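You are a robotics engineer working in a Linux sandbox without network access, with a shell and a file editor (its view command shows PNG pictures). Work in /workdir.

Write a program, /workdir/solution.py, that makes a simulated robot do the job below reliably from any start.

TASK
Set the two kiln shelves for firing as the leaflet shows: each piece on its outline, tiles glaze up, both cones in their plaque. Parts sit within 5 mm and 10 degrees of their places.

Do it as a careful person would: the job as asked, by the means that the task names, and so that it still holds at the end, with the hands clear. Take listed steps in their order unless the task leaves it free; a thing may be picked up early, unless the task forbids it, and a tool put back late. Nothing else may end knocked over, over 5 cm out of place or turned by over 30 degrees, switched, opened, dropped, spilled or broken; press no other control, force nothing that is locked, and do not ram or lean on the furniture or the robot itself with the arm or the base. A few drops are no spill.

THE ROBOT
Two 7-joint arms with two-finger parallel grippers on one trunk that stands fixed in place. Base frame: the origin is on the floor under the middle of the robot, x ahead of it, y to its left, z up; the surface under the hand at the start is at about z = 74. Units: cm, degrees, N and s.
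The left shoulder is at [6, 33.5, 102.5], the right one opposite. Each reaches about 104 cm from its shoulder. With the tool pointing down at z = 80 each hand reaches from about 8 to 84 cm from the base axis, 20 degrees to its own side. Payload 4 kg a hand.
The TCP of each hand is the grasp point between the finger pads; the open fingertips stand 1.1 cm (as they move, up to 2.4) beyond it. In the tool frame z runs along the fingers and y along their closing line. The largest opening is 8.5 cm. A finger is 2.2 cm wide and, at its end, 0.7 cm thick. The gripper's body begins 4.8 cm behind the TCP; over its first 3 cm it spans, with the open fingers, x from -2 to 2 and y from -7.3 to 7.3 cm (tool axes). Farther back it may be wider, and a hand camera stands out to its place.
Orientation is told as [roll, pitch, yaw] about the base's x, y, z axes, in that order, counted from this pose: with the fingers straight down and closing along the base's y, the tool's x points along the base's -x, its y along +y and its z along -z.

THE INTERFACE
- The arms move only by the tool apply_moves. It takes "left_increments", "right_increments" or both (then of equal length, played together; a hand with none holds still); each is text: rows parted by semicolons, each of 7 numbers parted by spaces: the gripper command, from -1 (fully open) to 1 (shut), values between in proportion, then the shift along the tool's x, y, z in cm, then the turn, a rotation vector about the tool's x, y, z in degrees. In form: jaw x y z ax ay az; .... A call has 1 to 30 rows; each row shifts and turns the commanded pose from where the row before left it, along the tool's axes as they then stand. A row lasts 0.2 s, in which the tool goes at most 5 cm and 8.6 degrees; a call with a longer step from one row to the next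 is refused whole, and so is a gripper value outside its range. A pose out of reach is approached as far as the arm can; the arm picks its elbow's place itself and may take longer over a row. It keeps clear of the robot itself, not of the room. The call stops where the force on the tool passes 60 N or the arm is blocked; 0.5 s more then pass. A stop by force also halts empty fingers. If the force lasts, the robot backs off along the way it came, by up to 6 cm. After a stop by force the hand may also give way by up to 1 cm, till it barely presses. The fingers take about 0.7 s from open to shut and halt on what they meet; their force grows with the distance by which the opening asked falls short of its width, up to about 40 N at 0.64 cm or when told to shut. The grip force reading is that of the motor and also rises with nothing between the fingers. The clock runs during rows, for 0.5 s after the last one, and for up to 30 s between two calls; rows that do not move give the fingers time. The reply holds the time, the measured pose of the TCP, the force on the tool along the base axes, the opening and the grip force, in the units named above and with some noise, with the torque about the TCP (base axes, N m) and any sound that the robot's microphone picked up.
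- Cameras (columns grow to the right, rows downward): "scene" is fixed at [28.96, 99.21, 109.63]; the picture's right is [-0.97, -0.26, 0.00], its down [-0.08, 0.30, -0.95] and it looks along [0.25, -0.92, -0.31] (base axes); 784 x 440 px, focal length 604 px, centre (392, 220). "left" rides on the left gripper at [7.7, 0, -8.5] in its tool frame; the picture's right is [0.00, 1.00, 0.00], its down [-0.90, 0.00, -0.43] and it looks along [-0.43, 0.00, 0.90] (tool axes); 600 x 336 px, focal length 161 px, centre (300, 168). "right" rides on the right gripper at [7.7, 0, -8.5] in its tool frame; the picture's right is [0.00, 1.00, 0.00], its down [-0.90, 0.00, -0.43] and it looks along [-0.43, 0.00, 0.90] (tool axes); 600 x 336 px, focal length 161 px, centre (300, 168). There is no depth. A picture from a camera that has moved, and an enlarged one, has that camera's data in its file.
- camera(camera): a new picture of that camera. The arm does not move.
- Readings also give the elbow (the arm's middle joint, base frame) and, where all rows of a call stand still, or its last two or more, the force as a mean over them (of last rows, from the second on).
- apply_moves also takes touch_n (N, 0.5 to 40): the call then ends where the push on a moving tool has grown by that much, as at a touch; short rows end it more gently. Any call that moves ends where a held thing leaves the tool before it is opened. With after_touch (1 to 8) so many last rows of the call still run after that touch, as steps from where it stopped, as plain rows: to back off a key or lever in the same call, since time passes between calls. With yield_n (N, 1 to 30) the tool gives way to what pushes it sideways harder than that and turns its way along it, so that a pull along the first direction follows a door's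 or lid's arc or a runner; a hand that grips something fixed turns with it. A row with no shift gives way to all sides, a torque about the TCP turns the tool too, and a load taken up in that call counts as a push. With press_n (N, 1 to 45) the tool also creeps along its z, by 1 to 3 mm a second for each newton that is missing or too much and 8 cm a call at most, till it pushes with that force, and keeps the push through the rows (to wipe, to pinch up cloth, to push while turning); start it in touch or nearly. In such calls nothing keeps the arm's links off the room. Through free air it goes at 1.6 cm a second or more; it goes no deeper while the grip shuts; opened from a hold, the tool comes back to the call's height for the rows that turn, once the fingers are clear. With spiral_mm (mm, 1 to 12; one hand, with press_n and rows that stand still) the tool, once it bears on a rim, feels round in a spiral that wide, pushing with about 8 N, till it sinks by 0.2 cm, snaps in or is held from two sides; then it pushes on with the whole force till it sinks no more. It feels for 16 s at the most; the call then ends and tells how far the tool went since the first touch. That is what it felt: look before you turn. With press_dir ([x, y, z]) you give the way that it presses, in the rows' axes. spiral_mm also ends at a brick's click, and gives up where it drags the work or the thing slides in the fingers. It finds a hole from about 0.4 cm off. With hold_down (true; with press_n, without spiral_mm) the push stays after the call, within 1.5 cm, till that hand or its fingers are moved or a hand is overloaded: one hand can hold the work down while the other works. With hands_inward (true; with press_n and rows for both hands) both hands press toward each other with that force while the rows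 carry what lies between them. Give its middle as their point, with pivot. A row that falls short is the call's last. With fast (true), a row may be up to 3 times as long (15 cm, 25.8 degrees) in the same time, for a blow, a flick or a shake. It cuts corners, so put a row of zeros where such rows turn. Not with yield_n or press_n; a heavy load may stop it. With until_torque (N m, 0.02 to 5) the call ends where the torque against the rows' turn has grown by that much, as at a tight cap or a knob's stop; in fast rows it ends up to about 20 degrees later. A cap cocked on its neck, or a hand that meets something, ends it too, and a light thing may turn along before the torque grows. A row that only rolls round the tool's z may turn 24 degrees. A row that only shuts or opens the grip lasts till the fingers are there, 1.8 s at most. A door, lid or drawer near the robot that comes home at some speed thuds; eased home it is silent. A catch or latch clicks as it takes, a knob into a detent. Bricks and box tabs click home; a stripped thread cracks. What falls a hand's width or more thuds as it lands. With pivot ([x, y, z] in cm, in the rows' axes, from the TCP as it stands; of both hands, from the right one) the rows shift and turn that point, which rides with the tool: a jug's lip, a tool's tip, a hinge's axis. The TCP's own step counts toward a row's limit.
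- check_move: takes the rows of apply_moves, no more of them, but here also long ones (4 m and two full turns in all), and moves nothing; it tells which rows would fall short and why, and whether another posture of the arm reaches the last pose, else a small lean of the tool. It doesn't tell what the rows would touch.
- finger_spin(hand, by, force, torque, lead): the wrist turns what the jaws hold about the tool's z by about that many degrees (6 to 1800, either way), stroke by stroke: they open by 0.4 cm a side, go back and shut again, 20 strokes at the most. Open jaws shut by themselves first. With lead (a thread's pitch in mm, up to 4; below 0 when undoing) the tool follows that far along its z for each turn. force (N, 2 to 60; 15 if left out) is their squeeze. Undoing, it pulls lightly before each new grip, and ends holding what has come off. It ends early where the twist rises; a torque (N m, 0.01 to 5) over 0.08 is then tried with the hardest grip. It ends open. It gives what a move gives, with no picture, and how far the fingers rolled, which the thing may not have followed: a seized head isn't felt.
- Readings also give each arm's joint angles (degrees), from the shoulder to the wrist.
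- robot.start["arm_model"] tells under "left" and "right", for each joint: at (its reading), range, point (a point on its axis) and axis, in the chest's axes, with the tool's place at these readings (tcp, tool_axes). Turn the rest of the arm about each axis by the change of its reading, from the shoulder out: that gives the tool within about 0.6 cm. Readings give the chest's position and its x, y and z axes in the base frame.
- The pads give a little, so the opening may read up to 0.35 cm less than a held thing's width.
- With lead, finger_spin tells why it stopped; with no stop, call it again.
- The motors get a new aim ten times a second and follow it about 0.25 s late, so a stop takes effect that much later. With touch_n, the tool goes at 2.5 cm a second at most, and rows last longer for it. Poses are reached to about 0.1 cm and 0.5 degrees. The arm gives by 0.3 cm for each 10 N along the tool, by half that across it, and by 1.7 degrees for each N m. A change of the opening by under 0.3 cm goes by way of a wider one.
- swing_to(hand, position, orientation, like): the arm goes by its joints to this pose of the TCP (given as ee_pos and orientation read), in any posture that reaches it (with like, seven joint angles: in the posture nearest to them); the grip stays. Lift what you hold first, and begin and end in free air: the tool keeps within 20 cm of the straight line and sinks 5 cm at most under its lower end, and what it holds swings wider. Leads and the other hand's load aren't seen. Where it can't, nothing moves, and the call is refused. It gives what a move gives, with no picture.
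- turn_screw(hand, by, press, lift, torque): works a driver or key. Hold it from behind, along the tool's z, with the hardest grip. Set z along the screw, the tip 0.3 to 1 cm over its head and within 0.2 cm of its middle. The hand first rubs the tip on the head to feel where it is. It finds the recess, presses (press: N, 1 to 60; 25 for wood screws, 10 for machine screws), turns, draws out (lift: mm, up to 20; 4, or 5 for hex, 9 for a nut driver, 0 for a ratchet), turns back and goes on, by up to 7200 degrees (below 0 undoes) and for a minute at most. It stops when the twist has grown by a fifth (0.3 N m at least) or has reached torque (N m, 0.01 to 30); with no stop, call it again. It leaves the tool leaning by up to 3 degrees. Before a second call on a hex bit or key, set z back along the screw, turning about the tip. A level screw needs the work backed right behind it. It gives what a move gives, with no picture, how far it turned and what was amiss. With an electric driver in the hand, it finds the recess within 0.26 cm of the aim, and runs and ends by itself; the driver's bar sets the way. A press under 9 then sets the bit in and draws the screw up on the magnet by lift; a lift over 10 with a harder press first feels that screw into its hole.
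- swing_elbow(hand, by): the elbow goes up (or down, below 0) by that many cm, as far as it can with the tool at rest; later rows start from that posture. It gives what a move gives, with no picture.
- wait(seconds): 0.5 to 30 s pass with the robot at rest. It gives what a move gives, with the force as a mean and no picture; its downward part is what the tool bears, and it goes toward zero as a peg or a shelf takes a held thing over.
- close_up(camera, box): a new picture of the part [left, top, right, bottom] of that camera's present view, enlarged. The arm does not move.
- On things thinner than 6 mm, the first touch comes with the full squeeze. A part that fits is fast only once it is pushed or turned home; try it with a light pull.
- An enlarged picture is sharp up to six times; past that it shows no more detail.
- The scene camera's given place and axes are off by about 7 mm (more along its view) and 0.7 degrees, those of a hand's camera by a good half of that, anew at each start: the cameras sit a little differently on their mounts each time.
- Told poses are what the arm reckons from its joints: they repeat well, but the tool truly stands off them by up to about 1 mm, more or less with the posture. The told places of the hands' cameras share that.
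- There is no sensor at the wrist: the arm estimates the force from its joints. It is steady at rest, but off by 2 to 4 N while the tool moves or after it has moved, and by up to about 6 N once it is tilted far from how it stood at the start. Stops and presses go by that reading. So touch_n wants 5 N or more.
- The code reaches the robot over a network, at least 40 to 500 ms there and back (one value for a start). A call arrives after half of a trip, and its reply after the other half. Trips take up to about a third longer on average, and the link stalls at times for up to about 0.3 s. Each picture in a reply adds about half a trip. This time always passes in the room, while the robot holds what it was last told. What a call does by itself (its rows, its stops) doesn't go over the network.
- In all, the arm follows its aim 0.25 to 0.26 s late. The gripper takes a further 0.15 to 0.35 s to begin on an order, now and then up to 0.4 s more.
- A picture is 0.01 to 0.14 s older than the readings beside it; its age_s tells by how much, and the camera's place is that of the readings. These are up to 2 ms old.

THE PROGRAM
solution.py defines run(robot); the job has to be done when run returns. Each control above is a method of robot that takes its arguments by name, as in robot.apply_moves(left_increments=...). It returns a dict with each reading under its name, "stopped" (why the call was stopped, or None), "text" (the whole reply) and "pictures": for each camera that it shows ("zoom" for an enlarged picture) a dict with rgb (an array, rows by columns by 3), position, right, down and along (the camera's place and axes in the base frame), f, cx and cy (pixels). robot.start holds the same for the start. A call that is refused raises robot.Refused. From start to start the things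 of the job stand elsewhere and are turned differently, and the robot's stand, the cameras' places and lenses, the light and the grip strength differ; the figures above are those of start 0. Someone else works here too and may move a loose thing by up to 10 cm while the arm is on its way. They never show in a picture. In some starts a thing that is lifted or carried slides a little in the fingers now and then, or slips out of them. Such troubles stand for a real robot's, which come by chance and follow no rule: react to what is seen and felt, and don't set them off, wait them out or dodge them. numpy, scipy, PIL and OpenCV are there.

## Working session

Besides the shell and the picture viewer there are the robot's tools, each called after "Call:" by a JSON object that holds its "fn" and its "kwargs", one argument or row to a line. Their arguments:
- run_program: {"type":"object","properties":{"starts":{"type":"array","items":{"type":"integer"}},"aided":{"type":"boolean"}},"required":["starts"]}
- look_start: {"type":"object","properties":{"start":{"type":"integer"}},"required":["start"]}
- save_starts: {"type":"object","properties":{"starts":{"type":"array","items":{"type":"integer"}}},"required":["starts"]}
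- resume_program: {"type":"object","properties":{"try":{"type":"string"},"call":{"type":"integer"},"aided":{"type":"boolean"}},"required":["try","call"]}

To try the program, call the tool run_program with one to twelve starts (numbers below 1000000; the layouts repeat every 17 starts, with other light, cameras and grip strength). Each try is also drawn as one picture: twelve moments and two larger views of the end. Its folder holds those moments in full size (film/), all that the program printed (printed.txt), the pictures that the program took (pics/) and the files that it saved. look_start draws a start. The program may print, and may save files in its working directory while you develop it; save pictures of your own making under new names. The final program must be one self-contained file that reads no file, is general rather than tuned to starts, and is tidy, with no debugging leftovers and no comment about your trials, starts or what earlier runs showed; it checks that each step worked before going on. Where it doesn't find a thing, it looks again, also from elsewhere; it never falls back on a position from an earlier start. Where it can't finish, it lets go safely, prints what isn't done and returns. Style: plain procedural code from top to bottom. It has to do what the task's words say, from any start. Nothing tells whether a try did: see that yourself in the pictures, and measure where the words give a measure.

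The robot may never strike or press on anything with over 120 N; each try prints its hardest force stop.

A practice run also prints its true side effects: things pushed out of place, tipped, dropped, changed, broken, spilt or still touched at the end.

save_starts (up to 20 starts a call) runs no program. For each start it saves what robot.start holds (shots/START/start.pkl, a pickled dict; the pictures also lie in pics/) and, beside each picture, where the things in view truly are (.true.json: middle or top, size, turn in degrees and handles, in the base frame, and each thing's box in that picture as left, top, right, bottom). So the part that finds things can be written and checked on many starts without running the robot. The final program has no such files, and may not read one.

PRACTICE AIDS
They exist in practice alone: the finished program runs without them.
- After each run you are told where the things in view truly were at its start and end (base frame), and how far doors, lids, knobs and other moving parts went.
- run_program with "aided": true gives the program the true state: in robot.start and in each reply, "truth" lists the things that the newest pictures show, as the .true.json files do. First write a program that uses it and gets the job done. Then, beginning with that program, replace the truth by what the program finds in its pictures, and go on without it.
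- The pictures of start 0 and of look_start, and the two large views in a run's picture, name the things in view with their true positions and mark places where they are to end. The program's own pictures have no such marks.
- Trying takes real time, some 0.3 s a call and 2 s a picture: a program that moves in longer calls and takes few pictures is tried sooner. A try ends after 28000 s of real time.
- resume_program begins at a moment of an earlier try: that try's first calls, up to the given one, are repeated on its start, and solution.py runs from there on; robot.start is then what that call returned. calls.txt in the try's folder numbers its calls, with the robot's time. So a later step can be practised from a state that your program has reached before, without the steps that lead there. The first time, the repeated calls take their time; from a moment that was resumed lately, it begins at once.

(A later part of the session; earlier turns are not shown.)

```bash
cd /workdir && cat src/p3_move.py src/p4_see.py
```

```text
# ---------------------------------------------------------------- moving the arms

def take_readings(reply):
    for hand, arm in ARMS.items():
        arm["at"] = pose(*reply[hand + "_ee_pos"], *reply[hand + "_orientation"][::-1]) @ pose(pitch=180)
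        arm["gap"] = reply[hand + "_finger_gap"]
        arm["force"] = np.array(reply[hand + "_contact_force"])
        arm["joints"] = reply[hand + "_joint angles"]
        arm["elbow"] = np.array(reply[hand + "_elbow"])


def shoulder(hand):
    return np.array([6.0, 33.5 * SIDE[hand], 102.5])


def raised_elbow(hand, T):
    """Where the wrist is for this tool pose, and the elbow at its highest."""
    wrist = T[:3, 3] - WRIST_TO_TCP * T[:3, 2]
    span = norm(wrist - shoulder(hand))
    along = (wrist - shoulder(hand)) / span
    over = UP - along * along[2]
    cosine = min(1, (UPPER_ARM ** 2 + span ** 2 - FOREARM ** 2) / (2 * UPPER_ARM * span))
    return wrist, shoulder(hand) + UPPER_ARM * (cosine * along + np.sqrt(1 - cosine ** 2) * over / norm(over))


def strain(hand, T, leeway=0.0):
    """A cost for how near this pose takes the arm to the ends of its joints; infinite beyond them."""
    wrist, elbow = raised_elbow(hand, T)
    span = norm(wrist - shoulder(hand))
    forearm = (wrist - elbow) / norm(wrist - elbow)
    outward = heading(bearing(wrist - shoulder(hand)))
    inward = outward * forearm[2] - UP * (forearm @ outward)
    bend = np.degrees(np.arctan2(inward @ T[:3, 2], forearm @ T[:3, 2]))
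    turn = abs(bearing(forearm @ T[:3, :3]))
    if not (27 - leeway < span < 72 + leeway / 2 and 8 - 10 * leeway < bend < 112 and turn < 155 + 5 * leeway):
        return np.inf
    if any(np.abs(T - missed).max() < 1 and np.abs(T - missed)[:3, :3].max() < 0.1 for missed in ARMS[hand]["missed"]):
        return np.inf
    return max(0, span - 67, 33 - span) + max(0, 25 - bend, bend - 100) / 4 + (turn / 90) ** 3


def leg(hand, A, B, pace=1.0):
    """The poses, one for each row, from A to B. The hand turns the way that its last joint allows."""
    a, b = tool_numbers(A), tool_numbers(B)
    for numbers, T in ((a, A), (b, B)):
        outward = bearing(raised_elbow(hand, T)[0] - shoulder(hand))
        if apart(T, ARMS[hand]["aim"]).max() < 1:
            outward -= SIDE[hand] * ARMS[hand]["joints"][6]
        numbers[3] = outward + wrap(numbers[3] - outward)
    if abs(wrap(b[3] - a[3])) < 15:
        b[3] = a[3] + wrap(b[3] - a[3])
    rows = int(np.ceil(max(norm(b[:3] - a[:3]) / 4.8, norm(b[3:] - a[3:]) / 7.5, 0.01) / pace))
    return [tool_pose(*(a + (b - a) * (k + 1) / rows)) for k in range(rows)]


def through(hand, *poses, pace=1.0):
    """The rows from where the hand is through these poses."""
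    stops = [ARMS[hand]["aim"], *poses]
    return [T for A, B in zip(stops, stops[1:]) for T in leg(hand, A, B, pace)]


def rows_text(hand, path):
    arm = ARMS[hand]
    jaw = np.clip(1 - 2 * arm["asked"] / FULL_GAP, -1, 1)
    steps = [untwist(inv(A) @ B) for A, B in zip([arm["aim"], *path], path)]
    return ";".join(" ".join(f"{v:.4f}" for v in [jaw, *step]) for step in steps)


def play(robot, paths, **options):
    """Move each hand along its path. Tells whether all of them got to the end."""
    for first in range(0, max(map(len, paths.values())), 30):
        parts = {hand: path[first:first + 30] for hand, path in paths.items()}
        reply = robot.apply_moves(**{hand + "_increments": rows_text(hand, part) for hand, part in parts.items()}, **options)
        take_readings(reply)
        cut_short = bool(reply["stopped"]) or "out of reach" in reply["text"]
        for hand, part in parts.items():
            arm = ARMS[hand]
            if hand + " hand out of reach" in reply["text"]:
                arm["missed"].append(paths[hand][-1])
            share = 1 if cut_short else 0 if len(paths) == 2 else 0.3
            arm["aim"] = part[-1] @ twist(share * untwist(inv(part[-1]) @ arm["at"]))
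        if cut_short:
            return False
    return True


def go(robot, hand, *poses, pace=1.0, **options):
    return play(robot, {hand: through(hand, *poses, pace=pace)}, **options)


def set_gap(robot, hand, gap):
    ARMS[hand]["asked"] = gap
    return play(robot, {hand: [ARMS[hand]["aim"]] * 3})


def gaps_to(solids, things):
    """How near the solids come to each of the things."""
    if not things:
        return np.zeros(0)
    gaps = distances(solids, [s for thing in things for s in thing["bulk"]]).min(axis=0)
    return np.minimum.reduceat(gaps, np.cumsum([0] + [len(thing["bulk"]) for thing in things[:-1]]))


def way_cost(hand, stops, gap):
    """A cost for going through these poses, which grows steeply when the way is tight or out of reach."""
    path = [T for A, B in zip(stops, stops[1:]) for T in leg(hand, A, B, 0.5)]
    effort = np.minimum([strain(hand, T, leeway=1) for T in path], 40).max()
    room = 1.5
    for T in path:
        body = hand_at(T, gap) + placed(T, ARMS[hand]["load"])
        room = min([room, *gaps_to(body, THINGS)])
        if room < 0.1:
            break
    return effort + 100 * (1.5 - room) + 0.05 * len(path)


def travel(robot, hand, goal, gap=None):
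    """Rise no higher than is needed to clear everything, cross over, and come down to the goal."""
    arm = ARMS[hand]
    start = arm["aim"]
    arm["asked"] = arm["asked"] if gap is None else gap
    middle = (start[:3, 3] + goal[:3, 3]) / 2
    easy = shoulder(hand) + 58 * heading(bearing(middle - shoulder(hand)))
    detours = [[], [(start, middle)], [(goal, middle)], [(start, easy), (goal, easy)]]
    lowest = max(goal[2, 3], min(start[2, 3], TABLE["z"] + 18))
    best, least = None, np.inf
    for rise, detour in product((0, 1.5, 3, 4.5, 6, 8, 11, 15), detours):
        if rise + 2 * len(detour) < least:
            spots = [(start, start[:3, 3]), *detour, (goal, goal[:3, 3])]
            stops = [moved(T, np.r_[spot[:2], lowest + rise] - T[:3, 3]) for T, spot in spots]
            if start[2, 3] > stops[0][2, 3]:
                stops[0] = start
            cost = rise + 2 * len(detour) + way_cost(hand, stops, max(arm["asked"], arm["gap"]))
            if cost < least:
                best, least = stops, cost
    return go(robot, hand, best[0], *best, goal, goal)


def park(robot, hand):
    rest = tool_pose(34, 58 * SIDE[hand], TABLE["z"] + 24, 0)
    if apart(ARMS[hand]["aim"], rest)[0] > 2:
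        travel(robot, hand, rest)


def lift_elbow(robot, hand):
    sag = raised_elbow(hand, ARMS[hand]["at"])[1][2] - ARMS[hand]["elbow"][2]
    if sag > 1.5:
        take_readings(robot.swing_elbow(hand=hand, by=float(sag)))


def take_turn(robot, hand):
    """Get the other hand out of the way, and this arm's elbow up."""
    park(robot, "left" if hand == "right" else "right")
    lift_elbow(robot, hand)


# ---------------------------------------------------------------- pictures, and fitting forms to their edges

def make_view(hand, picture):
    arm, told = ARMS[hand], np.eye(4)
    axes = np.c_[picture["right"], picture["down"], picture["along"]]
    told[:3] = np.c_[Rotation.from_matrix(axes).as_matrix(), picture["position"]]
    arm["at"] = told @ inv(arm.setdefault("camera", inv(arm["at"]) @ told))
    hands = [s for a in ARMS.values() for s in hand_at(a["at"], a["gap"])[:-1 if a is arm else None]]
    return {"hand": hand, "told": told, "hands": hands, "f": picture["f"],
            "centre": np.array([picture["cx"], picture["cy"]]) - 0.5,
            "image": cv2.GaussianBlur(np.asarray(picture["rgb"], np.float32), (0, 0), 0.9)}


def look(robot, hand):
    return make_view(hand, robot.camera(camera=hand)["pictures"][hand])


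def look_closely(robot, hand, solids):
    """An enlarged picture of these solids."""
    whole = {**ARMS[hand]["first view"], "told": ARMS[hand]["at"] @ ARMS[hand]["camera"]}
    size = np.array(whole["image"].shape[1::-1])
    uv = project(whole, np.vstack([s["corners"] for s in solids])).clip(0, size)
    half = size / 2 * np.clip(((np.ptp(uv, axis=0) + 30) / size).max(), 0.3, 1)
    middle = np.clip((uv.min(axis=0) + uv.max(axis=0)) / 2, half, size - half)
    box = [int(round(v)) for v in (*(middle - half), *(middle + half))]
    return make_view(hand, robot.close_up(camera=hand, box=box)["pictures"]["zoom"])


def eye(view):
    return view["told"] @ ARMS[view["hand"]]["mount"]


def project(view, points):
    local = carry(inv(eye(view)), points)
    return view["centre"] + view["f"] * local[..., :2] / np.maximum(local[..., 2:], 0.1)


def cast(view, pixel, z):
    """Where the ray through this pixel meets the level z."""
    E = eye(view)
    ray = E[:3, :3] @ np.r_[(pixel - view["centre"]) / view["f"], 1]
    return E[:3, 3] + ray * (z - E[2, 3]) / min(ray[2], -0.02)


def sample(image, pixels):
    flat = pixels.reshape(-1, pixels.shape[-2], 2).astype(np.float32)
    return cv2.remap(image, flat, None, cv2.INTER_LINEAR).reshape(pixels.shape[:-1] + image.shape[2:])


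def hidden(origin, points, solids, grow):
    """Which points lie behind the solids, grown by that much, as seen from the origin."""
    planes = np.vstack([s["planes"] for s in solids])
    firsts = np.cumsum([0] + [len(s["planes"]) for s in solids[:-1]])
    rate = (points - origin) @ planes[:, :3].T
    t = (grow - planes[:, :3] @ origin - planes[:, 3]) / np.where(np.abs(rate) < 1e-9, 1e-9, rate)
    enter = np.maximum.reduceat(np.where(rate < 0, t, 0), firsts, axis=1)
    leave = np.minimum.reduceat(np.where(rate >= 0, t, 1), firsts, axis=1)
    return (np.maximum(enter, 0) < np.minimum(leave, 1)).any(axis=1)


def in_sight(view, points, screens=()):
    uv = project(view, points)
    inside = np.all((uv > 6) & (uv < np.array(view["image"].shape[1::-1]) - 7), axis=1)
    return inside & ~hidden(eye(view)[:3, 3], points, [*view["hands"], *screens], 0.08)


def find_edges(view, form, T, reach, screens=()):
    """For each visible edge point, the strongest edge or drawn line within `reach` cm across it."""
    points, origin = carry(T, form["points"]), eye(view)[:3, 3]
    tested = np.where(form["sort"][:, None] == "bevel", 2 * points - origin, points)
    seen = in_sight(view, points, screens) & ~hidden(origin, tested, placed(T, form["opaque"]), -0.01)
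    if seen.sum() < 3:
        return None
    points = points[seen]
    uv = project(view, points)
    way = project(view, points + 0.01 * form["ways"][seen] @ T[:3, :3].T) - uv
    normal = way[:, ::-1] * [1, -1] / np.maximum(norm(way, axis=1, keepdims=True), 1e-9)
    scale = carry(inv(eye(view)), points)[:, 2] / view["f"]
    span = np.maximum(reach / scale, 1.5)
    steps = np.arange(-np.ceil(span.max()) - 2, np.ceil(span.max()) + 2.1, 0.5)
    profile = sample(view["image"], uv[:, None] + normal[:, None] * steps[:, None])
    change, sort = profile[:, 4:-2] - profile[:, 2:-4], form["sort"][seen, None]
    edge_on = np.abs(((project(view, points + 0.7 * T[:3, 2]) - uv) * normal).sum(axis=1, keepdims=True)) < 2.5
    step = norm(change, axis=2) * (edge_on | (sort != np.where(change.sum(axis=2) > 0, "foot", "rim")))
    line = (profile[:, 6:] + profile[:, :-6] - 2 * profile[:, 3:-3]).mean(axis=2)
    response = np.where(sort == "line", line, step)
    offsets, inner = steps[4:-4], response[:, 1:-1]
    peaks = (inner >= response[:, :-2]) & (inner > response[:, 2:]) & (np.abs(offsets) <= span[:, None])
    merit = peaks * np.sqrt(np.maximum(inner, 0)) * np.exp(-(offsets / span[:, None]) ** 2)
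    best = merit.argmax(axis=1)
    a, b, c = (response[np.arange(len(best)), best + k] for k in range(3))
    offset = offsets[best] + 0.25 * np.clip((a - c) / np.minimum(a - 2 * b + c, -1e-6), -1, 1)
    return {"view": view, "points": form["points"][seen], "seen": seen, "pixels": uv + normal * offset[:, None],
            "normal": normal * scale[:, None], "weight": (merit.max(axis=1) > 0) * np.clip((b - 2) / 10, 0, 1)}


def misses(found, T):
    """How far, in cm, the form's edges at this pose lie from those found."""
    return np.concatenate([((project(e["view"], carry(T, e["points"])) - e["pixels"]) * e["normal"]).sum(axis=1)
                           for e in found])


def solve(residuals, weight, x, spread, noise):
    """Robust least squares, each unknown drawn toward zero according to its spread."""
    free = np.flatnonzero(spread)
    prior = 1 / np.asarray(spread, float)[free] ** 2
    for _ in range(2):
        r = residuals(x)
        J = np.array([(residuals(x + 0.01 * np.eye(len(x))[k]) - r) / 0.01 for k in free]).T
        w = weight / (1 + (r / noise) ** 2) / 0.1 ** 2
        x[free] -= np.linalg.solve(J.T @ (J * w[:, None]) + np.diag(prior), J.T @ (w * r) + prior * x[free])
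    return x


LEVEL = (1, 1, 0, 0, 0, 15)


def refine(views, kind, T, screens=(), spread=LEVEL, frame=None, reaches=(0.45, 0.3, 0.2, 0.12, 0.1)):
    """Fit a pose to the edges, as far as `spread` frees each shift and turn along the frame's axes.

    Returns it with the share of the visible edge points that agree."""
    frame = pose(*T[:3, 3]) if frame is None else frame
    start, x = inv(frame) @ T, np.zeros(6)
    for reach in reaches:
        found = [e for e in (find_edges(v, FORMS[kind], frame @ twist(x) @ start, reach, screens) for v in views) if e]
        if sum(len(e["weight"]) for e in found) < 12:
            return T, 0.0
        weight = np.concatenate([e["weight"] for e in found])
        x = solve(lambda y: misses(found, frame @ twist(y) @ start), weight, x, spread, reach / 2)
    T = frame @ twist(x) @ start
    allowed = np.maximum(0.075, 0.7 * np.concatenate([norm(e["normal"], axis=1) for e in found]))
    return T, np.mean((np.abs(misses(found, T)) < allowed) & (weight > 0.25))


def refine_widely(views, kind, T, spread, screens=()):
    """The best of the fits begun at this pose and round about it."""
    best = T, 0.0
    for x, y in product((0, 1.1, -1.1), repeat=2):
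        fit = refine(views, kind, T @ pose(x, y), screens, spread, reaches=(1, 0.7, 0.4, 0.2, 0.1))
        best = max(best, fit, key=lambda fit: fit[1])
        if best[1] > 0.88:
            break
    return best


def fit_mount(views, shelf):
    """Fit how the camera really sits on its hand, and the shelf's pose. Tells whether all the views then agree."""
    arm, kind, start, x = ARMS[views[0]["hand"]], shelf["kind"], shelf["T"], np.zeros(10)

    def apply(y):
        arm["mount"] = twist(y[:6])
        return start @ pose(*y[6:])

    poses = [refine_widely([view], kind, apply(x), (1, 1, 1, 1, 1, 3))[0] for view in views]
    for reach, noise in ((0.15, 2), (0.3, 0.15), (0.2, 0.1), (0.12, 0.06), (0.1, 0.05)):
        found = [e for e in (find_edges(view, FORMS[kind], T, reach) for view, T in zip(views, poses)) if e]
        weight = np.concatenate([e["weight"] for e in found])
        x = solve(lambda y: misses(found, apply(y)), weight, x, [0.5] * 3 + [0.6] * 3 + [5, 5, 1, 5], noise)
        poses = [apply(x)] * len(views)
    set_pose(shelf, poses[0])
    fits = [refine([view], kind, shelf["T"]) for view in views]
    LOG.append(("mount", x.round(2), [(apart(T, shelf["T"])[0].round(2), share.round(2)) for T, share in fits]))
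    return all(share > 0.7 and apart(T, shelf["T"])[0] < 0.25 for T, share in fits)
```

```bash
cd /workdir && cat src/p5_find.py src/p6_plan.py
```

```text
# ---------------------------------------------------------------- finding things

def paint(view, corner_sets, grow=0):
    """The pixels covered by the convex hulls of these sets of corners."""
    mask = np.zeros(view["image"].shape[:2], np.uint8)
    back = inv(eye(view))
    for corners in corner_sets:
        local = carry(back, corners)
        ahead, behind = local[local[:, 2] > 0.5], local[local[:, 2] <= 0.5, None]
        if len(ahead):
            cuts = ahead + (behind - ahead) * (0.5 - ahead[:, 2:]) / (behind - ahead)[..., 2:]
            local = np.vstack([ahead, cuts.reshape(-1, 3)])
            uv = view["centre"] + view["f"] * local[:, :2] / local[:, 2:]
            cv2.fillConvexPoly(mask, cv2.convexHull(np.int32(uv * 8)), 255, cv2.LINE_AA, 3)
    return cv2.dilate(mask, np.ones((2 * grow + 1,) * 2, np.uint8)) > 250


def cover(view, solids, grow=0):
    return paint(view, [s["corners"] for s in solids], grow)


def silhouette(view, kind, T, grow=0):
    return paint(view, [carry(T, corners) for corners in FORMS[kind]["painted"]], grow)


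def shelves():
    return all_of("bottom shelf") + all_of("upper shelf")


def sort_colours(view):
    """Add to the view which pixels have each kind's colour, judged against the table's."""
    spots = np.array(list(product(range(30, 78, 2), range(-50, 51, 2), [TABLE["z"]])))
    spots = spots[in_sight(view, spots, solids_of(THINGS))]
    if len(spots) > 10:
        TABLE[view["hand"]] = np.median(sample(view["image"], project(view, spots)), axis=0)
    ratio = (view["image"] + 4) / (TABLE[view["hand"]] + 4)
    grey = ratio.mean(axis=2)
    red, blue, light = (ratio[..., 0] - ratio[..., 1]) / grey, (ratio[..., 2] - ratio[..., 1]) / grey, np.log(grey)
    hue, strength = np.degrees(np.arctan2(-blue, red)), np.hypot(red, blue)
    lit = ratio.max(axis=2) > 0.4
    warm = lit & (strength > 0.24)
    pale = (light > 0.2) & (strength < 0.35) & (light + 2 * (red - blue) > 0.5)
    pink = (light > 0.1) & (strength < 0.3) & (red > 0.05) & (red + blue > -0.01)
    for shelf in shelves():
        top = paint(view, [shelf["solids"][0]["corners"][:4]], 2)
        bare = top & pale & ~cover(view, solids_of(t for t in THINGS if t["kind"] in PIECES))
        if bare.sum() > 50:
            pink &= ~top | (red + blue > np.median((red + blue)[bare]) + 0.045)
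    masks = {"hexagon": pink, "prop": warm & (hue > 58) & (hue < 90), "cone": warm & (hue > 27) & (hue < 52),
             "plaque": warm & (hue > 10) & (hue < 30), "liner": lit & (blue > 0.2) & (red > 0.05),
             "oblong": (light > 0.1) & (red < -0.05) & (blue < -0.05), "pale": pale,
             "table": (strength < 0.15) & ~pale & (light > -0.9)}
    view["colours"] = {name: cv2.medianBlur(mask.astype(np.uint8), 3) > 0 for name, mask in masks.items()}
    view["blind"] = cover(view, view["hands"], 2)
    return view


def best_rectangle(views, z, length, width, angles, open_behind=False):
    """The pose of the pale rectangle that stands out best on the level z, and how well (up to 2)."""
    xs, ys = np.arange(68 if open_behind else 20, 98, 0.5), np.arange(-65, 65, 0.5)
    grid = np.stack(np.meshgrid(xs, ys, [z], indexing="ij"), axis=-1)[:, :, 0]
    votes = [sample(np.float32((2 * v["colours"]["pale"] - 1) * ~v["blind"]), project(v, grid)) for v in views]
    plan = np.sum(votes, axis=0) / np.maximum(np.abs(votes).sum(axis=0), 1)
    offsets = np.dstack(np.mgrid[-50:51, -50:51]) * 0.5
    fits = []
    for angle in angles:
        u, v = offsets @ heading(angle)[:2], offsets @ heading(angle + 90)[:2]
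        out = np.maximum(np.abs(u) - length / 2, np.abs(v) - width / 2)
        inside, around = (out < 0) & (out > -3), (out > 0) & (out < 2) & ~(open_behind & (u > length / 2))
        score = cv2.filter2D(plan, -1, inside / inside.sum() - around / around.sum(), borderType=cv2.BORDER_CONSTANT)
        i, k = np.unravel_index(score.argmax(), score.shape)
        fits.append((pose(xs[i], ys[k], z, angle), score[i, k]))
    return max(fits, key=lambda fit: fit[1])


def fit_shelf(views, kind, T, screens=()):
    """A shelf's pose near this one and on the same level, if its edges and outlines are there; else None."""
    fits = [refine_widely([v], kind, T, (1, 1, 0.5, 0, 0, 10), screens) for v in views
            if in_sight(v, carry(T, FORMS[kind]["points"])).mean() > 0.6]
    found, share = max(fits, key=lambda fit: fit[1], default=(T, 0))
    return moved(found, (T[2, 3] - found[2, 3]) * UP) if share > 0.45 else None


def find_shelf(views, kind, foot):
    """The pose of a shelf whose underside is at that level, or None."""
    length, width, height = FORMS[kind]["size"]
    return fit_shelf(views, kind, moved(best_rectangle(views, foot + height, length, width, range(0, 180, 3))[0], -height * UP))


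def find_leaflet(views):
    T, score = best_rectangle(views, TABLE["z"] + 0.5, 2, 42, range(-12, 13, 3), open_behind=True)
    return T @ pose(-1, 0, -0.5) if score > 1.1 else None


def floor_at(point):
    """The level of what a piece would lie on here."""
    tops = [levels(s["solids"])[1] for s in shelves()
            if np.all(np.abs(carry(inv(s["T"]), point)[:2]) < np.array(FORMS[s["kind"]]["size"][:2]) / 2)]
    return max(tops, default=TABLE["z"])


def evidence(view, kind, floor, things):
    """+1 where the picture has this kind's colour, -1 where not, 0 where one of the things may be in the way."""
    tall = [t for t in things if levels(t["solids"])[1] > floor + 0.5]
    alike = [t for t in tall if t["kind"] == kind or t["kind"] not in PIECES]
    sides = cover(view, solids_of(shelves()), 2) & ~paint(view, [s["solids"][0]["corners"][:4] for s in shelves()])
    unclear = view["blind"] | cover(view, solids_of(alike), 2) | sides
    return np.where(view["colours"][kind], 1, -1 * ~cover(view, solids_of(tall), 1)).astype(np.float32) * ~unclear


def agreement(view, kind, T, signs):
    """The share of a piece that is in plain view, and how much of that has its colour."""
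    corners = project(view, carry(T, np.vstack(FORMS[kind]["painted"])))
    if np.any(corners < 0) or np.any(corners > view["image"].shape[1::-1]):
        return 0, 0
    inside = signs[silhouette(view, kind, T)]
    return np.mean(inside != 0), np.sum(inside > 0) / max(np.sum(inside != 0), 1)


def match(view, kind, T, signs):
    """Slide the silhouette over the evidence. Gives the best pose on the same level, and its score."""
    shadow = silhouette(view, kind, T).astype(np.uint8)
    x, y, w, h = cv2.boundingRect(shadow)
    if not w:
        return T, -np.inf
    pad = max(w, h) // 2
    window = signs[max(y - pad, 0):y + h + pad, max(x - pad, 0):x + w + pad]
    scores = cv2.matchTemplate(window, np.float32(shadow[y:y + h, x:x + w]), cv2.TM_CCORR)
    _, score, _, corner = cv2.minMaxLoc(scores)
    middle = carry(T, np.vstack(FORMS[kind]["painted"]).mean(axis=0))
    shift = np.array(corner) - [min(x, pad), min(y, pad)]
    return moved(T, cast(view, project(view, middle) + shift, middle[2]) - middle), score


def fit_piece(view, kind, pixel, floor, signs, things):
    """The pose of a piece of this kind that shows at that pixel, or None."""
    form, fits = FORMS[kind], []
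    for yaw in range(0, 360 // form["turns"], 12):
        T = pose(yaw=yaw)
        middle = carry(T, np.vstack(form["painted"]).mean(axis=0))
        fits.append(match(view, kind, moved(T, cast(view, pixel, floor + middle[2]) - middle), signs))
    fits.sort(key=lambda fit: -fit[1])
    screens = solids_of(t for t in things if levels(t["solids"])[1] > floor + 0.5)
    fits = [refine([view], kind, match(view, kind, T, signs)[0], screens) for T, _ in fits[:8 if kind == "cone" else 2]]
    T, share = max(fits, key=lambda fit: fit[1] + agreement(view, kind, fit[0], signs)[1])
    plain, coloured = agreement(view, kind, T, signs)
    body = cover(view, placed(T, form["solids"]), 2)
    around = cover(view, placed(T, form["solids"]), 5) & ~body & (signs != 0)
    ground = view["colours"]["table" if floor == TABLE["z"] else "pale"] & (signs < 0)
    LOG.append((kind, T[:3, 3].round(1), np.round([plain, coloured, share, ground[around].mean() if around.any() else -1], 2)))
    if plain > 0.55 and coloured > 0.7 and share > 0.5 and ground[around].sum() > 0.5 * around.sum() \
            and abs(floor_at(T[:3, 3]) - floor) < 0.1:
        return T


LOG = []


def range_to(view, T):
    return norm(T[:3, 3] - eye(view)[:3, 3])


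def doubt_pieces(view):
    """Mark the pieces that are not where they were; measure those that are nearer than before."""
    for piece in [t for t in THINGS if t["kind"] in PIECES and range_to(view, t["T"]) < 50]:
        signs = evidence(view, piece["kind"], levels(piece["solids"])[0], others(piece))
        plain, coloured = agreement(view, piece["kind"], piece["T"], signs)
        if plain > 0.5:
            piece["lost"] = coloured < 0.5
        if plain > 0.7 and not piece["lost"] and range_to(view, piece["T"]) < 0.8 * piece["range"]:
            measure(view, piece)


def doubt_shelves(view):
    """Mark a shelf that is in plain view but whose edges are not where they were."""
    for shelf in [s for s in shelves() if range_to(view, s["T"]) < 40]:
        if in_sight(view, carry(shelf["T"], FORMS[shelf["kind"]]["points"]), screens_for(shelf)).mean() > 0.6:
            shelf["lost"] = fit_shelf([view], shelf["kind"], shelf["T"], screens_for(shelf)) is None
            LOG.append(("shelf lost", shelf["kind"])) if shelf["lost"] else 0


def find_pieces(view):
    """Add the pieces that the picture shows and that are not yet known."""
    for kind, floor in product(PIECES, [TABLE["z"]] + [levels(s["solids"])[1] for s in shelves()]):
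        known = [t for t in THINGS if not t["lost"]]
        signs = evidence(view, kind, floor, known)
        _, _, sizes, middles = cv2.connectedComponentsWithStats(cv2.morphologyEx(
            np.uint8(signs > 0), cv2.MORPH_OPEN, np.ones((3, 3), np.uint8)))
        for area, pixel in zip(sizes[1:, 4], middles[1:]):
            T = pose(*cast(view, pixel, floor + 1) - UP)
            if area < 30 or range_to(view, T) > 55 or abs(T[1, 3]) > 68 or abs(floor_at(T[:3, 3]) - floor) > 0.1:
                continue
            if 0.3 < area / max(silhouette(view, kind, T).sum(), 1) < 3.5:
                T = fit_piece(view, kind, pixel, floor, signs, known)
                if T is not None:
                    lost = [t for t in all_of(kind) if t["lost"]]
                    forget(*sorted(lost, key=lambda t: apart(t["T"], T)[0])[:1])
                    known.append(remember(kind, T, range=range_to(view, T)))
                    signs = evidence(view, kind, floor, known)


def screens_for(thing):
    return solids_of(t for t in others(thing) if not t["lost"] and levels(t["solids"])[1] > levels(thing["solids"])[0] + 0.5)


def measure(view, thing, screens=()):
    """Fit a known thing to its edges in this view. Tells whether they are there."""
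    T, share = refine([view], thing["kind"], thing["T"], [*screens, *screens_for(thing)])
    LOG.append(("measure " + thing["kind"], T[:3, 3].round(2), np.round([*apart(T, thing["T"]), share], 2)))
    if share > 0.5:
        set_pose_with_load(thing, T)
        thing["range"] = range_to(view, T)
    return share > 0.5


def study(view):
    """Bring what is known up to date with this picture."""
    sort_colours(view)
    doubt_shelves(view)
    doubt_pieces(view)
    find_pieces(view)
    return view


# ---------------------------------------------------------------- choosing how to move a piece

HOVER = 6.5
APPROACH = 1.8
RELEASE = 0.6


@lru_cache(None)
def grips(kind):
    """The ways to hold a piece: the tool's pose in its frame, the width held, and a cost."""
    form, found = FORMS[kind], []
    for (facing, width), pitch, offset in product(form["holds"], (0, 12, 22, 32, -12, -22, -32), form["slack"]):
        lean = np.sin(np.radians(pitch))
        tip = heading(facing) * (offset + 0.6 * lean) + (form["bite"] + 1.1 * abs(lean)) * UP
        cost = max(pitch / 8, -pitch / 5) + abs(offset) + 3 * (width - form["holds"][0][1])
        found.append({"G": tool_pose(*tip, facing, pitch) @ pose(z=-fingertip(width)), "width": width, "cost": cost})
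    return found


def all_turns(kind, T):
    turns = FORMS[kind]["turns"]
    return [T @ pose(yaw=360 * k / turns) for k in range(turns)]


def crowding(gaps, things):
    """A cost for these gaps, and the loose pieces that would first have to be moved away."""
    blockers = [thing for thing, gap in zip(things, gaps) if gap < 0.3]
    if any(thing["kind"] not in PIECES or thing["seat"] is not None for thing in blockers):
        return np.inf, []
    return 8 * np.max(1 - gaps[gaps >= 0.3], initial=0) + 30 * len(blockers), blockers


def room_at(piece, T, grip, opening, arriving):
    """The crowding of the hand, opened by that much, at the piece's pose T; if arriving, of the piece too."""
    body = placed(T, FORMS[piece["kind"]]["solids"])
    fingers = hand_at(T @ grip["G"], grip["width"] + opening)
    floor, lowest = levels(body)[0], levels(fingers)[0]
    if lowest < floor + 0.1:
        return np.inf, []
    things = [t for t in others(piece, *load_on(piece)) if levels(t["solids"])[1] > floor + 0.3
              and not (t["kind"] == SEATS[piece["kind"]][0] and levels(t["solids"])[1] < lowest and floor > t["T"][2, 3] + 0.2)]
    return crowding(gaps_to(fingers + body * arriving, things), things)


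def arm_cost(hand, T):
    return (strain(hand, T) + strain(hand, moved(T, HOVER * UP))) / 2


def best_plan(pieces, goals):
    """The cheapest way for one hand to bring one of the pieces to one of the goals (pose, cost), or None."""
    kind, options = pieces[0]["kind"], []
    for (g, grip), hand in product(enumerate(grips(kind)), SIDE):
        puts = [(cost + arm_cost(hand, goal @ grip["G"]), k) for k, (goal, cost) in enumerate(goals)]
        for p, piece in enumerate(pieces):
            pick = piece["T"] @ grip["G"]
            way = apart(ARMS[hand]["aim"], moved(pick, HOVER * UP))
            cost = grip["cost"] + arm_cost(hand, pick) + min(way @ [0.3, 0.1], 2) + way[0] / 50
            options += [(cost + put + norm(goals[k][0][:3, 3] - pick[:3, 3]) / 20, hand, p, g, k) for put, k in puts]

    @lru_cache(None)
    def picking(p, g):
        rooms = [(*room_at(pieces[p], pieces[p]["T"], grips(kind)[g], o, False), o) for o in (1.4, RELEASE)]
        return min(rooms, key=lambda room: room[0] - 2 * room[2])

    @lru_cache(None)
    def putting(p, g, k):
        return room_at(pieces[p], goals[k][0], grips(kind)[g], RELEASE, True)

    best, least = None, np.inf
    for cost, hand, p, g, k in sorted(options):
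        if cost >= least:
            break
        (near, blockers, opening), (far, more) = picking(p, g), putting(p, g, k)
        if cost + near + far < least:
            least = cost + near + far
            best = {"hand": hand, "piece": pieces[p], "grip": grips(kind)[g], "opening": opening,
                    "goal": goals[k][0], "blockers": blockers + more, "cost": least,
                    "sites": [pieces[p]["T"][:3, 3], goals[k][0][:3, 3]]}
    return best


def free_spots(piece, shunned=()):
    """Goals on the bare table that both hands reach, away from the shunned points."""
    radius = norm(np.vstack(FORMS[piece["kind"]]["painted"])[:, :2], axis=1).max()
    spots = np.array(list(product(range(34, 72, 3), range(-42, 43, 3), [TABLE["z"] + 0.5])))
    gaps = np.min([(spots @ s["planes"][:, :3].T + s["planes"][:, 3]).max(axis=1)
                   for thing in others(piece) for s in thing["bulk"]], axis=0) - radius
    costs = np.maximum(0, 7 - gaps) * 1.5 + np.maximum(0, np.max([norm(spots - shoulder(h), axis=1) for h in SIDE], axis=0) - 68) / 3
    costs += np.where(gaps > 2, 0, np.inf)
    for point in shunned:
        costs += np.maximum(0, 20 - norm((spots - point)[:, :2], axis=1)) * 2
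    goals = []
    while len(goals) < 48 and costs.min() < np.inf:
        spot = spots[costs.argmin()]
        goals += [(pose(*spot[:2], TABLE["z"], yaw), costs.min()) for yaw in range(0, 360, 30)]
        costs[norm(spots - spot, axis=1) < 12] = np.inf
    return goals


def rakes(kind):
    """The ways to set fingertips down behind a side of a flat piece: the tool's pose, the gap, the way to pull."""
    for (a, b), pitch, camera in product(ring(FORMS[kind]["foot"]), (5, 18, 30, 42), (1, -1)):
        side, gap, (cos, sin, _) = bearing(a + b), np.clip(norm(b - a) / 2 - 1, 0.3, 4), heading(pitch)
        tip = (a + b) / 2 + heading(side) * (0.7 + 0.75 * sin / cos + 1.1 * cos) + (0.25 + 1.1 * sin) * UP
        yield tool_pose(*tip, side + 90 - 90 * camera, camera * pitch) @ pose(z=-fingertip(gap)), gap, side + 180


def plan_rake(piece):
    """How to draw a flat piece that no hand can grip to where one can, or None."""
    kind, things, plans = piece["kind"], others(piece), []

    @lru_cache(None)
    def gripping(*pull):
        T = moved(piece["T"], pull)
        return min(min(arm_cost(hand, T @ grip["G"]) for hand in SIDE) + room_at(piece, T, grip, RELEASE, False)[0]
                   + grip["cost"] for grip in grips(kind) if grip["cost"] < 3)

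    for (G, gap, way), hand in product(rakes(kind), SIDE) if "foot" in FORMS[kind] else ():
        start = piece["T"] @ G
        for swerve, length in product((0, 20, -20), (3, 6, 9, 13)) if arm_cost(hand, start) < np.inf else ():
            pull = piece["T"][:3, :3] @ heading(way + swerve) * length
            cost = arm_cost(hand, start) + arm_cost(hand, moved(start, pull)) + gripping(*pull) + length / 2 + abs(swerve) / 10
            if cost < np.inf and abs(floor_at(piece["T"][:3, 3] + pull) - piece["T"][2, 3]) < 0.3:
                swept = [solid(s["corners"], s["corners"] + pull) for s in hand_at(start, gap) + piece["solids"]]
                above = [t for t in things if levels(t["solids"])[1] > piece["T"][2, 3] + 0.3]
                near, blockers = crowding(gaps_to(swept, above), above)
                plans.append({"hand": hand, "start": start, "gap": gap, "pull": pull, "blockers": blockers,
                              "cost": cost + near, "sites": [start[:3, 3], start[:3, 3] + pull]})
    return min((plan for plan in plans if plan["cost"] < np.inf), key=lambda plan: plan["cost"], default=None)
```

```bash
cd /workdir && cat src/p7_pieces.py
```

```text
# ---------------------------------------------------------------- looking over the table

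def survey_views(robot, shift):
    """Pictures of the whole table, from places that differ by the shift."""
    for hand, side in SIDE.items():
        take_turn(robot, hand)
        for x, y, z, pitch in ((44, 13, 24, 5), (63, 13, 21, 38), (66, 42, 21, 38), (44, 42, 24, 5)):
            goal = tool_pose(x + shift / 2, side * (y - shift), TABLE["z"] + z - shift / 3, 3 * shift * side, pitch)
            travel(robot, hand, goal, FULL_GAP) if THINGS else go(robot, hand, goal)
            yield look(robot, hand)


def view_pose(hand, target, distance, turn, pitch):
    """The tool pose from which the camera, turned that far from outward, has the target well in view."""
    T = tool_pose(0, 0, 0, bearing(target - shoulder(hand)) + turn, pitch)
    return moved(T, target - carry(T @ ARMS[hand]["camera"], [0, -0.2 * distance, distance]))


def nearer_hand(point):
    return min(SIDE, key=lambda hand: norm(point - shoulder(hand)))


def watch(robot, hand, point, distance=21, turn=0):
    """Bring the camera over that point, as nearly so turned as the arm and the room allow."""
    goals = [(view_pose(hand, point, distance + farther, turn + aside, pitch), abs(aside) / 10 + abs(pitch - 12) / 8 + farther)
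             for aside, pitch, farther in product((0, 45, -45, 90, -90), (0, 12, 25, 40), (0, 6))]
    goal = min(goals, key=lambda g: g[1] + way_cost(hand, [g[0], g[0]], FULL_GAP))[0]
    take_turn(robot, hand)
    return travel(robot, hand, goal, FULL_GAP)


def calibrate(robot, hand):
    """Learn how the camera sits on the hand, from views of the nearest shelf from several sides."""
    shelf = min(shelves(), key=lambda s: norm(s["T"][:3, 3] - shoulder(hand)))
    take_turn(robot, hand)
    views = []
    for turn, pitch, distance in ((-95, 12, 24), (0, 20, 29), (0, 0, 18), (95, 12, 22)):
        goal = view_pose(hand, shelf["T"][:3, 3] + 2 * UP, distance, turn, pitch)
        if strain(hand, goal) < np.inf and travel(robot, hand, goal, FULL_GAP):
            views.append(look_closely(robot, hand, shelf["solids"]))
    return len(views) > 2 and fit_mount(views, shelf)


def survey(robot):
    """Find the shelves, the leaflet and the pieces, and calibrate both cameras."""
    for shift in (0, 8, -8):
        views = [sort_colours(view) for view in survey_views(robot, shift)]
        forget(*THINGS)
        for kind, T in (("bottom shelf", find_shelf(views, "bottom shelf", TABLE["z"])), ("leaflet", find_leaflet(views)),
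                        ("upper shelf", find_shelf(views, "upper shelf", TABLE["z"] + STAND_HEIGHT))):
            if T is not None:
                remember(kind, T)
        if len(THINGS) == 3 and all(calibrate(robot, hand) for hand in ("left", "right")):
            TABLE["z"] = the("bottom shelf")["T"][2, 3]
            remember("stand", moved(the("upper shelf")["T"], -STAND_HEIGHT * UP))
            for view in views:
                study(view)
            return True
    return False


def search(robot, kinds, shift):
    """Look over the table again until another loose piece of these kinds shows."""
    known = sum(len(loose(kind)) for kind in kinds)
    for view in survey_views(robot, shift):
        study(view)
        if sum(len(loose(kind)) for kind in kinds) > known:
            return


def find_again(robot, shelf):
    """Find a shelf that may have been moved, from up to three sides."""
    kind, before, hand, views = shelf["kind"], shelf["T"], nearer_hand(shelf["T"][:3, 3]), []
    for turn, distance in ((0, 34), (60, 30), (-60, 30)):
        watch(robot, hand, before[:3, 3], distance, turn)
        views.append(sort_colours(look(robot, hand)))
        for T in (fit_shelf(views, kind, before, screens_for(shelf)), find_shelf(views, kind, before[2, 3])):
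            if T is not None:
                set_pose_with_load(shelf, min(all_turns(kind, T), key=lambda P: apart(P, before)[1]))
                study(views[-1])
                shelf["lost"] = False
                return True
    return False


def shelves_in_place(robot):
    return all(find_again(robot, shelf) for shelf in shelves() if shelf["lost"])


# ---------------------------------------------------------------- picking and putting

def loose(kind):
    return [piece for piece in all_of(kind) if piece["seat"] is None and not piece["lost"]]


def empty_seats(kinds):
    taken = [(thing["kind"], thing["seat"]) for thing in THINGS if not thing["lost"]]
    return [place for place in seats_of(kinds) if place not in taken]


def seat_poses(kind, seat):
    """The poses in which a piece sits right on that seat. The second cone leans the way of the first."""
    T = the(SEATS[kind][0])["T"] @ SEATS[kind][1][seat]
    if kind != "cone":
        return all_turns(kind, T)
    first = [cone for cone in all_of(kind) if cone["seat"] not in (None, seat) and not cone["lost"]]
    return [P for P in (T, T @ pose(yaw=180)) if all(P[:3, 0] @ cone["T"][:3, 0] > 0 for cone in first)]


def sits(piece, seat, distance, angle):
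    errors = [apart(piece["T"], T) for T in seat_poses(piece["kind"], seat)]
    return any(e[0] < distance and e[1] < angle for e in errors)


def holding(hand, grip):
    return -0.6 < ARMS[hand]["gap"] - grip["width"] < 0.4


def rise(robot, hand, by=HOVER):
    T = moved(ARMS[hand]["aim"], by * UP)
    return go(robot, hand, T, T)


def let_go(robot, hand, grip):
    ARMS[hand]["load"] = []
    set_gap(robot, hand, grip["width"] + RELEASE)
    rise(robot, hand)


def confirm(robot, hand, piece):
    """Look at a piece under the hand. Gives it, measured anew, or one like it that lies there; else None."""
    kind, spot = piece["kind"], piece["T"]
    view = study(look(robot, hand))
    there = [p for p in all_of(kind) if not p["lost"] and apart(p["T"], spot)[0] < 2]
    if there:
        close = look_closely(robot, hand, there[0]["solids"])
        if kind == "cone":
            fits = [refine([close], kind, there[0]["T"] @ pose(yaw=yaw), screens_for(there[0])) for yaw in (0, 90, 180, 270)]
            LOG.append(("cone turns", [round(f[1], 2) for f in fits]))
            set_pose(there[0], max(fits, key=lambda fit: fit[1])[0])
        if measure(close, there[0]) or measure(view, there[0]):
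            return there[0], view
    forget(*there, piece)
    return None, view


def pick(robot, plan, goals):
    """Look at the piece from close above and take it. Gives the plan by which it is held, or None."""
    for _ in range(4):
        hand = plan["hand"]
        take_turn(robot, hand)
        hover = moved(plan["piece"]["T"] @ plan["grip"]["G"], HOVER * UP)
        if not travel(robot, hand, hover, plan["grip"]["width"] + 1.4):
            return None
        piece = confirm(robot, hand, plan["piece"])[0]
        plan = piece and best_plan([piece], goals)
        if not plan or plan["blockers"] or any(shelf["lost"] for shelf in shelves()):
            return None
        grip = plan["grip"]
        target = piece["T"] @ grip["G"]
        if plan["hand"] == hand and np.all(apart(moved(target, HOVER * UP), hover) < (1.5, 12)):
            break
    else:
        return None
    arm = ARMS[hand]
    arm["asked"] = grip["width"] + plan["opening"]
    over = moved(target, HOVER * UP)
    go(robot, hand, over, over, moved(target, 1.5 * UP), target, target, touch_n=10)
    if apart(arm["at"], target)[0] < 0.35:
        set_gap(robot, hand, grip["width"] - 1.2)
        if holding(hand, grip):
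            forget(piece)
            arm["load"] = placed(inv(grip["G"]), FORMS[piece["kind"]]["solids"])
            return plan
    print(f"The {piece['kind']} was not where the fingers closed; looking again.")
    let_go(robot, hand, grip)
    return None


def pose_in_hand(view, kind, G):
    """Where the held piece really is, given how it was last held; None if it is not seen in the fingers."""
    tips = ARMS[view["hand"]]["at"] @ pose(z=2)
    expected = ARMS[view["hand"]]["at"] @ inv(G)
    T, share = refine([view], kind, expected, spread=(0.4, 0.15, 0.05, 0.2, 0.3, 0.5), frame=tips)
    if share < 0.8:
        fits = [refine([view], kind, tips @ pose(x, 0, z, pitch=turn) @ inv(tips) @ expected,
                       spread=(0.8, 0.15, 0.3, 0.3, 0.3 + abs(turn) / 3, 0.5), frame=tips)
                for x, z, turn in product((-1.2, -0.6, 0, 0.6, 1.2), (0, 0.6), (-15, 0, 15))]
        T, share = max([(T, share + 0.1), *fits], key=lambda fit: fit[1] - apart(fit[0], expected) @ [0.1, 0.01])
    LOG.append(("in hand " + kind, untwist(inv(tips) @ T @ inv(expected) @ tips).round(2), round(share, 2)))
    return T if share > 0.4 else None


def line_up(robot, hand, kind, G, support, seat):
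    """Steer the held piece to just over its seat, a pose on the support. Gives how it is held, or None."""
    arm, fine = ARMS[hand], support["kind"] == "plaque"
    for _ in range(5):
        close = look_closely(robot, hand, placed(arm["at"], arm["load"]) + support["solids"] * fine)
        T = pose_in_hand(close, kind, G)
        if T is None:
            return None
        G = inv(T) @ arm["at"]
        arm["load"] = placed(inv(G), FORMS[kind]["solids"])
        if support["solids"] and not measure(close if fine else look(robot, hand), support, placed(arm["at"], arm["load"])):
            support["lost"] = True
            return None
        over = moved(support["T"] @ seat @ G, APPROACH * UP)
        if np.all(apart(over, arm["at"]) < ((0.1, 1.5) if fine else (0.4, 4))):
            return G
        if not go(robot, hand, over, over):
            return None


def lower(robot, hand, target):
    """Lower the held piece gently, making good on the way what the arm is off. Tells whether it got right down."""
    arm = ARMS[hand]
    if go(robot, hand, *[moved(target, 1.2 * UP)] * 2):
        arm["aim"] = arm["at"]
        go(robot, hand, *(moved(target, height * UP) for height in (1.1, 0.5, 0.2, 0, 0)), touch_n=8)
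    LOG.append(("lowered to", (ARMS[hand]["at"][:3, 3] - target[:3, 3]).round(2)))
    return arm["at"][2, 3] < target[2, 3] + 0.35


def put(robot, plan, support=None):
    """Carry the held piece to its goal and set it down. Gives the piece, if it was let go there."""
    hand, kind, grip, G = plan["hand"], plan["piece"]["kind"], plan["grip"], plan["grip"]["G"]
    support = support or {"kind": "table", "T": np.eye(4), "solids": []}
    seat = inv(support["T"]) @ plan["goal"]
    for _ in range(3):
        arrived = travel(robot, hand, moved(support["T"] @ seat @ G, APPROACH * UP))
        G = line_up(robot, hand, kind, G, support, seat) if arrived and holding(hand, grip) else None
        if G is None or not holding(hand, grip):
            break
        if lower(robot, hand, support["T"] @ seat @ G):
            piece = remember(kind, support["T"] @ seat, range=np.inf)
            let_go(robot, hand, grip)
            return piece
    if holding(hand, grip):
        set_aside_held(robot, plan)
    else:
        print(f"The {kind} slipped out of the fingers; looking for it.")
        let_go(robot, hand, grip)
        study(look(robot, hand))


def set_aside_held(robot, plan):
    """Put what the hand holds down on the bare table."""
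    hand, grip, piece = plan["hand"], plan["grip"], plan["piece"]
    goals = [(cost + arm_cost(hand, T @ grip["G"]) + room_at(piece, T, grip, RELEASE, True)[0], k, T)
             for k, (T, cost) in enumerate([*free_spots(piece), (piece["T"], 5)])]
    goal = min(goals)[2]
    travel(robot, hand, moved(goal @ grip["G"], 2 * UP))
    go(robot, hand, goal @ grip["G"], touch_n=8)
    let_go(robot, hand, grip)
    remember(piece["kind"], goal, range=np.inf)


def rake(robot, piece, hand):
    """Look at the piece, set the fingertips down behind it and draw it along."""
    watch(robot, hand, piece["T"][:3, 3])
    piece = confirm(robot, hand, piece)[0]
    plan = piece and plan_rake(piece)
    if not plan or plan["blockers"]:
        return
    hand, start, pull = plan["hand"], plan["start"], plan["pull"]
    take_turn(robot, hand)
    if travel(robot, hand, moved(start, HOVER * UP), plan["gap"]) and go(robot, hand, start, start, touch_n=10):
        go(robot, hand, moved(start, pull), touch_n=15)
        back = -0.7 * pull / norm(pull)
        set_pose(piece, moved(piece["T"], (ARMS[hand]["at"] - start)[:3, 3] * [1, 1, 0] + back))
        go(robot, hand, moved(ARMS[hand]["aim"], back))
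    rise(robot, hand)
    watch(robot, hand, piece["T"][:3, 3])
    confirm(robot, hand, piece)


def clear_way(robot, plan, depth=0):
    blocker = plan["blockers"][0]
    return depth < 3 and shift_aside(robot, blocker, free_spots(blocker, plan["sites"]), depth + 1)


def shift_aside(robot, piece, goals, depth=0):
    """Move a loose piece to one of these goals on the table, or else rake it. Tells whether anything was tried."""
    plan = best_plan([piece], goals) or plan_rake(piece)
    if not plan:
        return False
    if plan["blockers"]:
        return clear_way(robot, plan, depth)
    if "pull" in plan:
        rake(robot, piece, plan["hand"])
        return True
    plan = pick(robot, plan, goals)
    piece = plan and put(robot, plan)
    if piece:
        confirm(robot, plan["hand"], piece)
    return True


def relay(robot, piece, goals):
    """Bring a piece that no hand can take straight to its seat to a spot from where one can."""
    spots = []
    for T, cost in free_spots(piece):
        onward = min(grip["cost"] + arm_cost(hand, T @ grip["G"]) + arm_cost(hand, goal @ grip["G"])
                     for grip, hand, (goal, _) in product(grips(piece["kind"]), SIDE, goals) if grip["cost"] < 3)
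        spots += [(T, cost + onward)] * bool(onward < np.inf)
    return shift_aside(robot, piece, spots)


def check_seat(robot, hand, piece, seat):
    """Measure a piece against what it lies on, and give it the seat if it sits right."""
    piece, view = confirm(robot, hand, piece)
    if piece and measure(view, the(SEATS[piece["kind"]][0])):
        LOG.append(("seat", piece["kind"], seat, np.min([apart(piece["T"], T) for T in seat_poses(piece["kind"], seat)], axis=0).round(2)))
        piece["seat"] = seat if sits(piece, seat, 0.3, 5) else None
    if piece:
        piece["checked"] = True


def plan_seat(kind, seat):
    """The goals of a seat, the pieces that may go there, and the best plan for it."""
    goals = [(T, 0) for T in seat_poses(kind, seat)]
    pieces = [p for p in loose(kind) if apart(p["T"], goals[0][0])[0] < 3] or loose(kind)
    return goals, pieces, best_plan(pieces, goals)


def fill_seat(robot, kind, seat):
    """One attempt at getting a piece onto this seat. Tells whether there was anything to try."""
    goals, pieces, plan = plan_seat(kind, seat)
    if sits(pieces[0], seat, 0.6, 10) and "checked" not in pieces[0]:
        hand = nearer_hand(pieces[0]["T"][:3, 3])
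        watch(robot, hand, pieces[0]["T"][:3, 3])
        check_seat(robot, hand, pieces[0], seat)
        return True
    if not plan:
        return any(relay(robot, piece, goals) for piece in pieces)
    if plan["blockers"]:
        return clear_way(robot, plan)
    plan = pick(robot, plan, goals)
    piece = plan and put(robot, plan, the(SEATS[kind][0]))
    if piece:
        check_seat(robot, plan["hand"], piece, seat)
    return True


def awkward(kind):
    """Whether the next piece of this kind cannot go straight to its seat."""
    plan = loose(kind) and empty_seats([kind]) and plan_seat(*empty_seats([kind])[0])[2]
    return not plan or bool(plan["blockers"])


def fill_next(robot, kinds):
    """One attempt at one of the empty seats of these kinds. Tells whether there was anything to try."""
    return any(loose(kind) and fill_seat(robot, kind, seat) for kind, seat in empty_seats(sorted(kinds, key=awkward)))


def inspect(robot, shelf, kinds):
    """Look at a shelf from two sides. What does not sit right on it any more loses its seat."""
    hand, views = nearer_hand(shelf["T"][:3, 3]), []
    for turn in (-45, 45):
        watch(robot, hand, shelf["T"][:3, 3] + 3 * UP, 25, turn)
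        study(look(robot, hand))
        views.append(look_closely(robot, hand, shelf["solids"] + solids_of(t for t in THINGS if t["kind"] in kinds)))
    set_pose_with_load(shelf, refine(views, shelf["kind"], shelf["T"], screens_for(shelf))[0])
    for piece in [p for kind in kinds for p in all_of(kind) if p["seat"] is not None]:
        T, share = refine(views, piece["kind"], piece["T"], screens_for(piece))
        set_pose(piece, T)
        LOG.append(("inspect", piece["kind"], piece["seat"], round(share, 2), piece["lost"], np.min([apart(T, P) for P in seat_poses(piece["kind"], piece["seat"])], axis=0).round(2)))
        if share < 0.4 or piece["lost"] or not sits(piece, piece["seat"], 0.4, 7.5):
            piece["seat"] = None
            piece.pop("checked", None)
```

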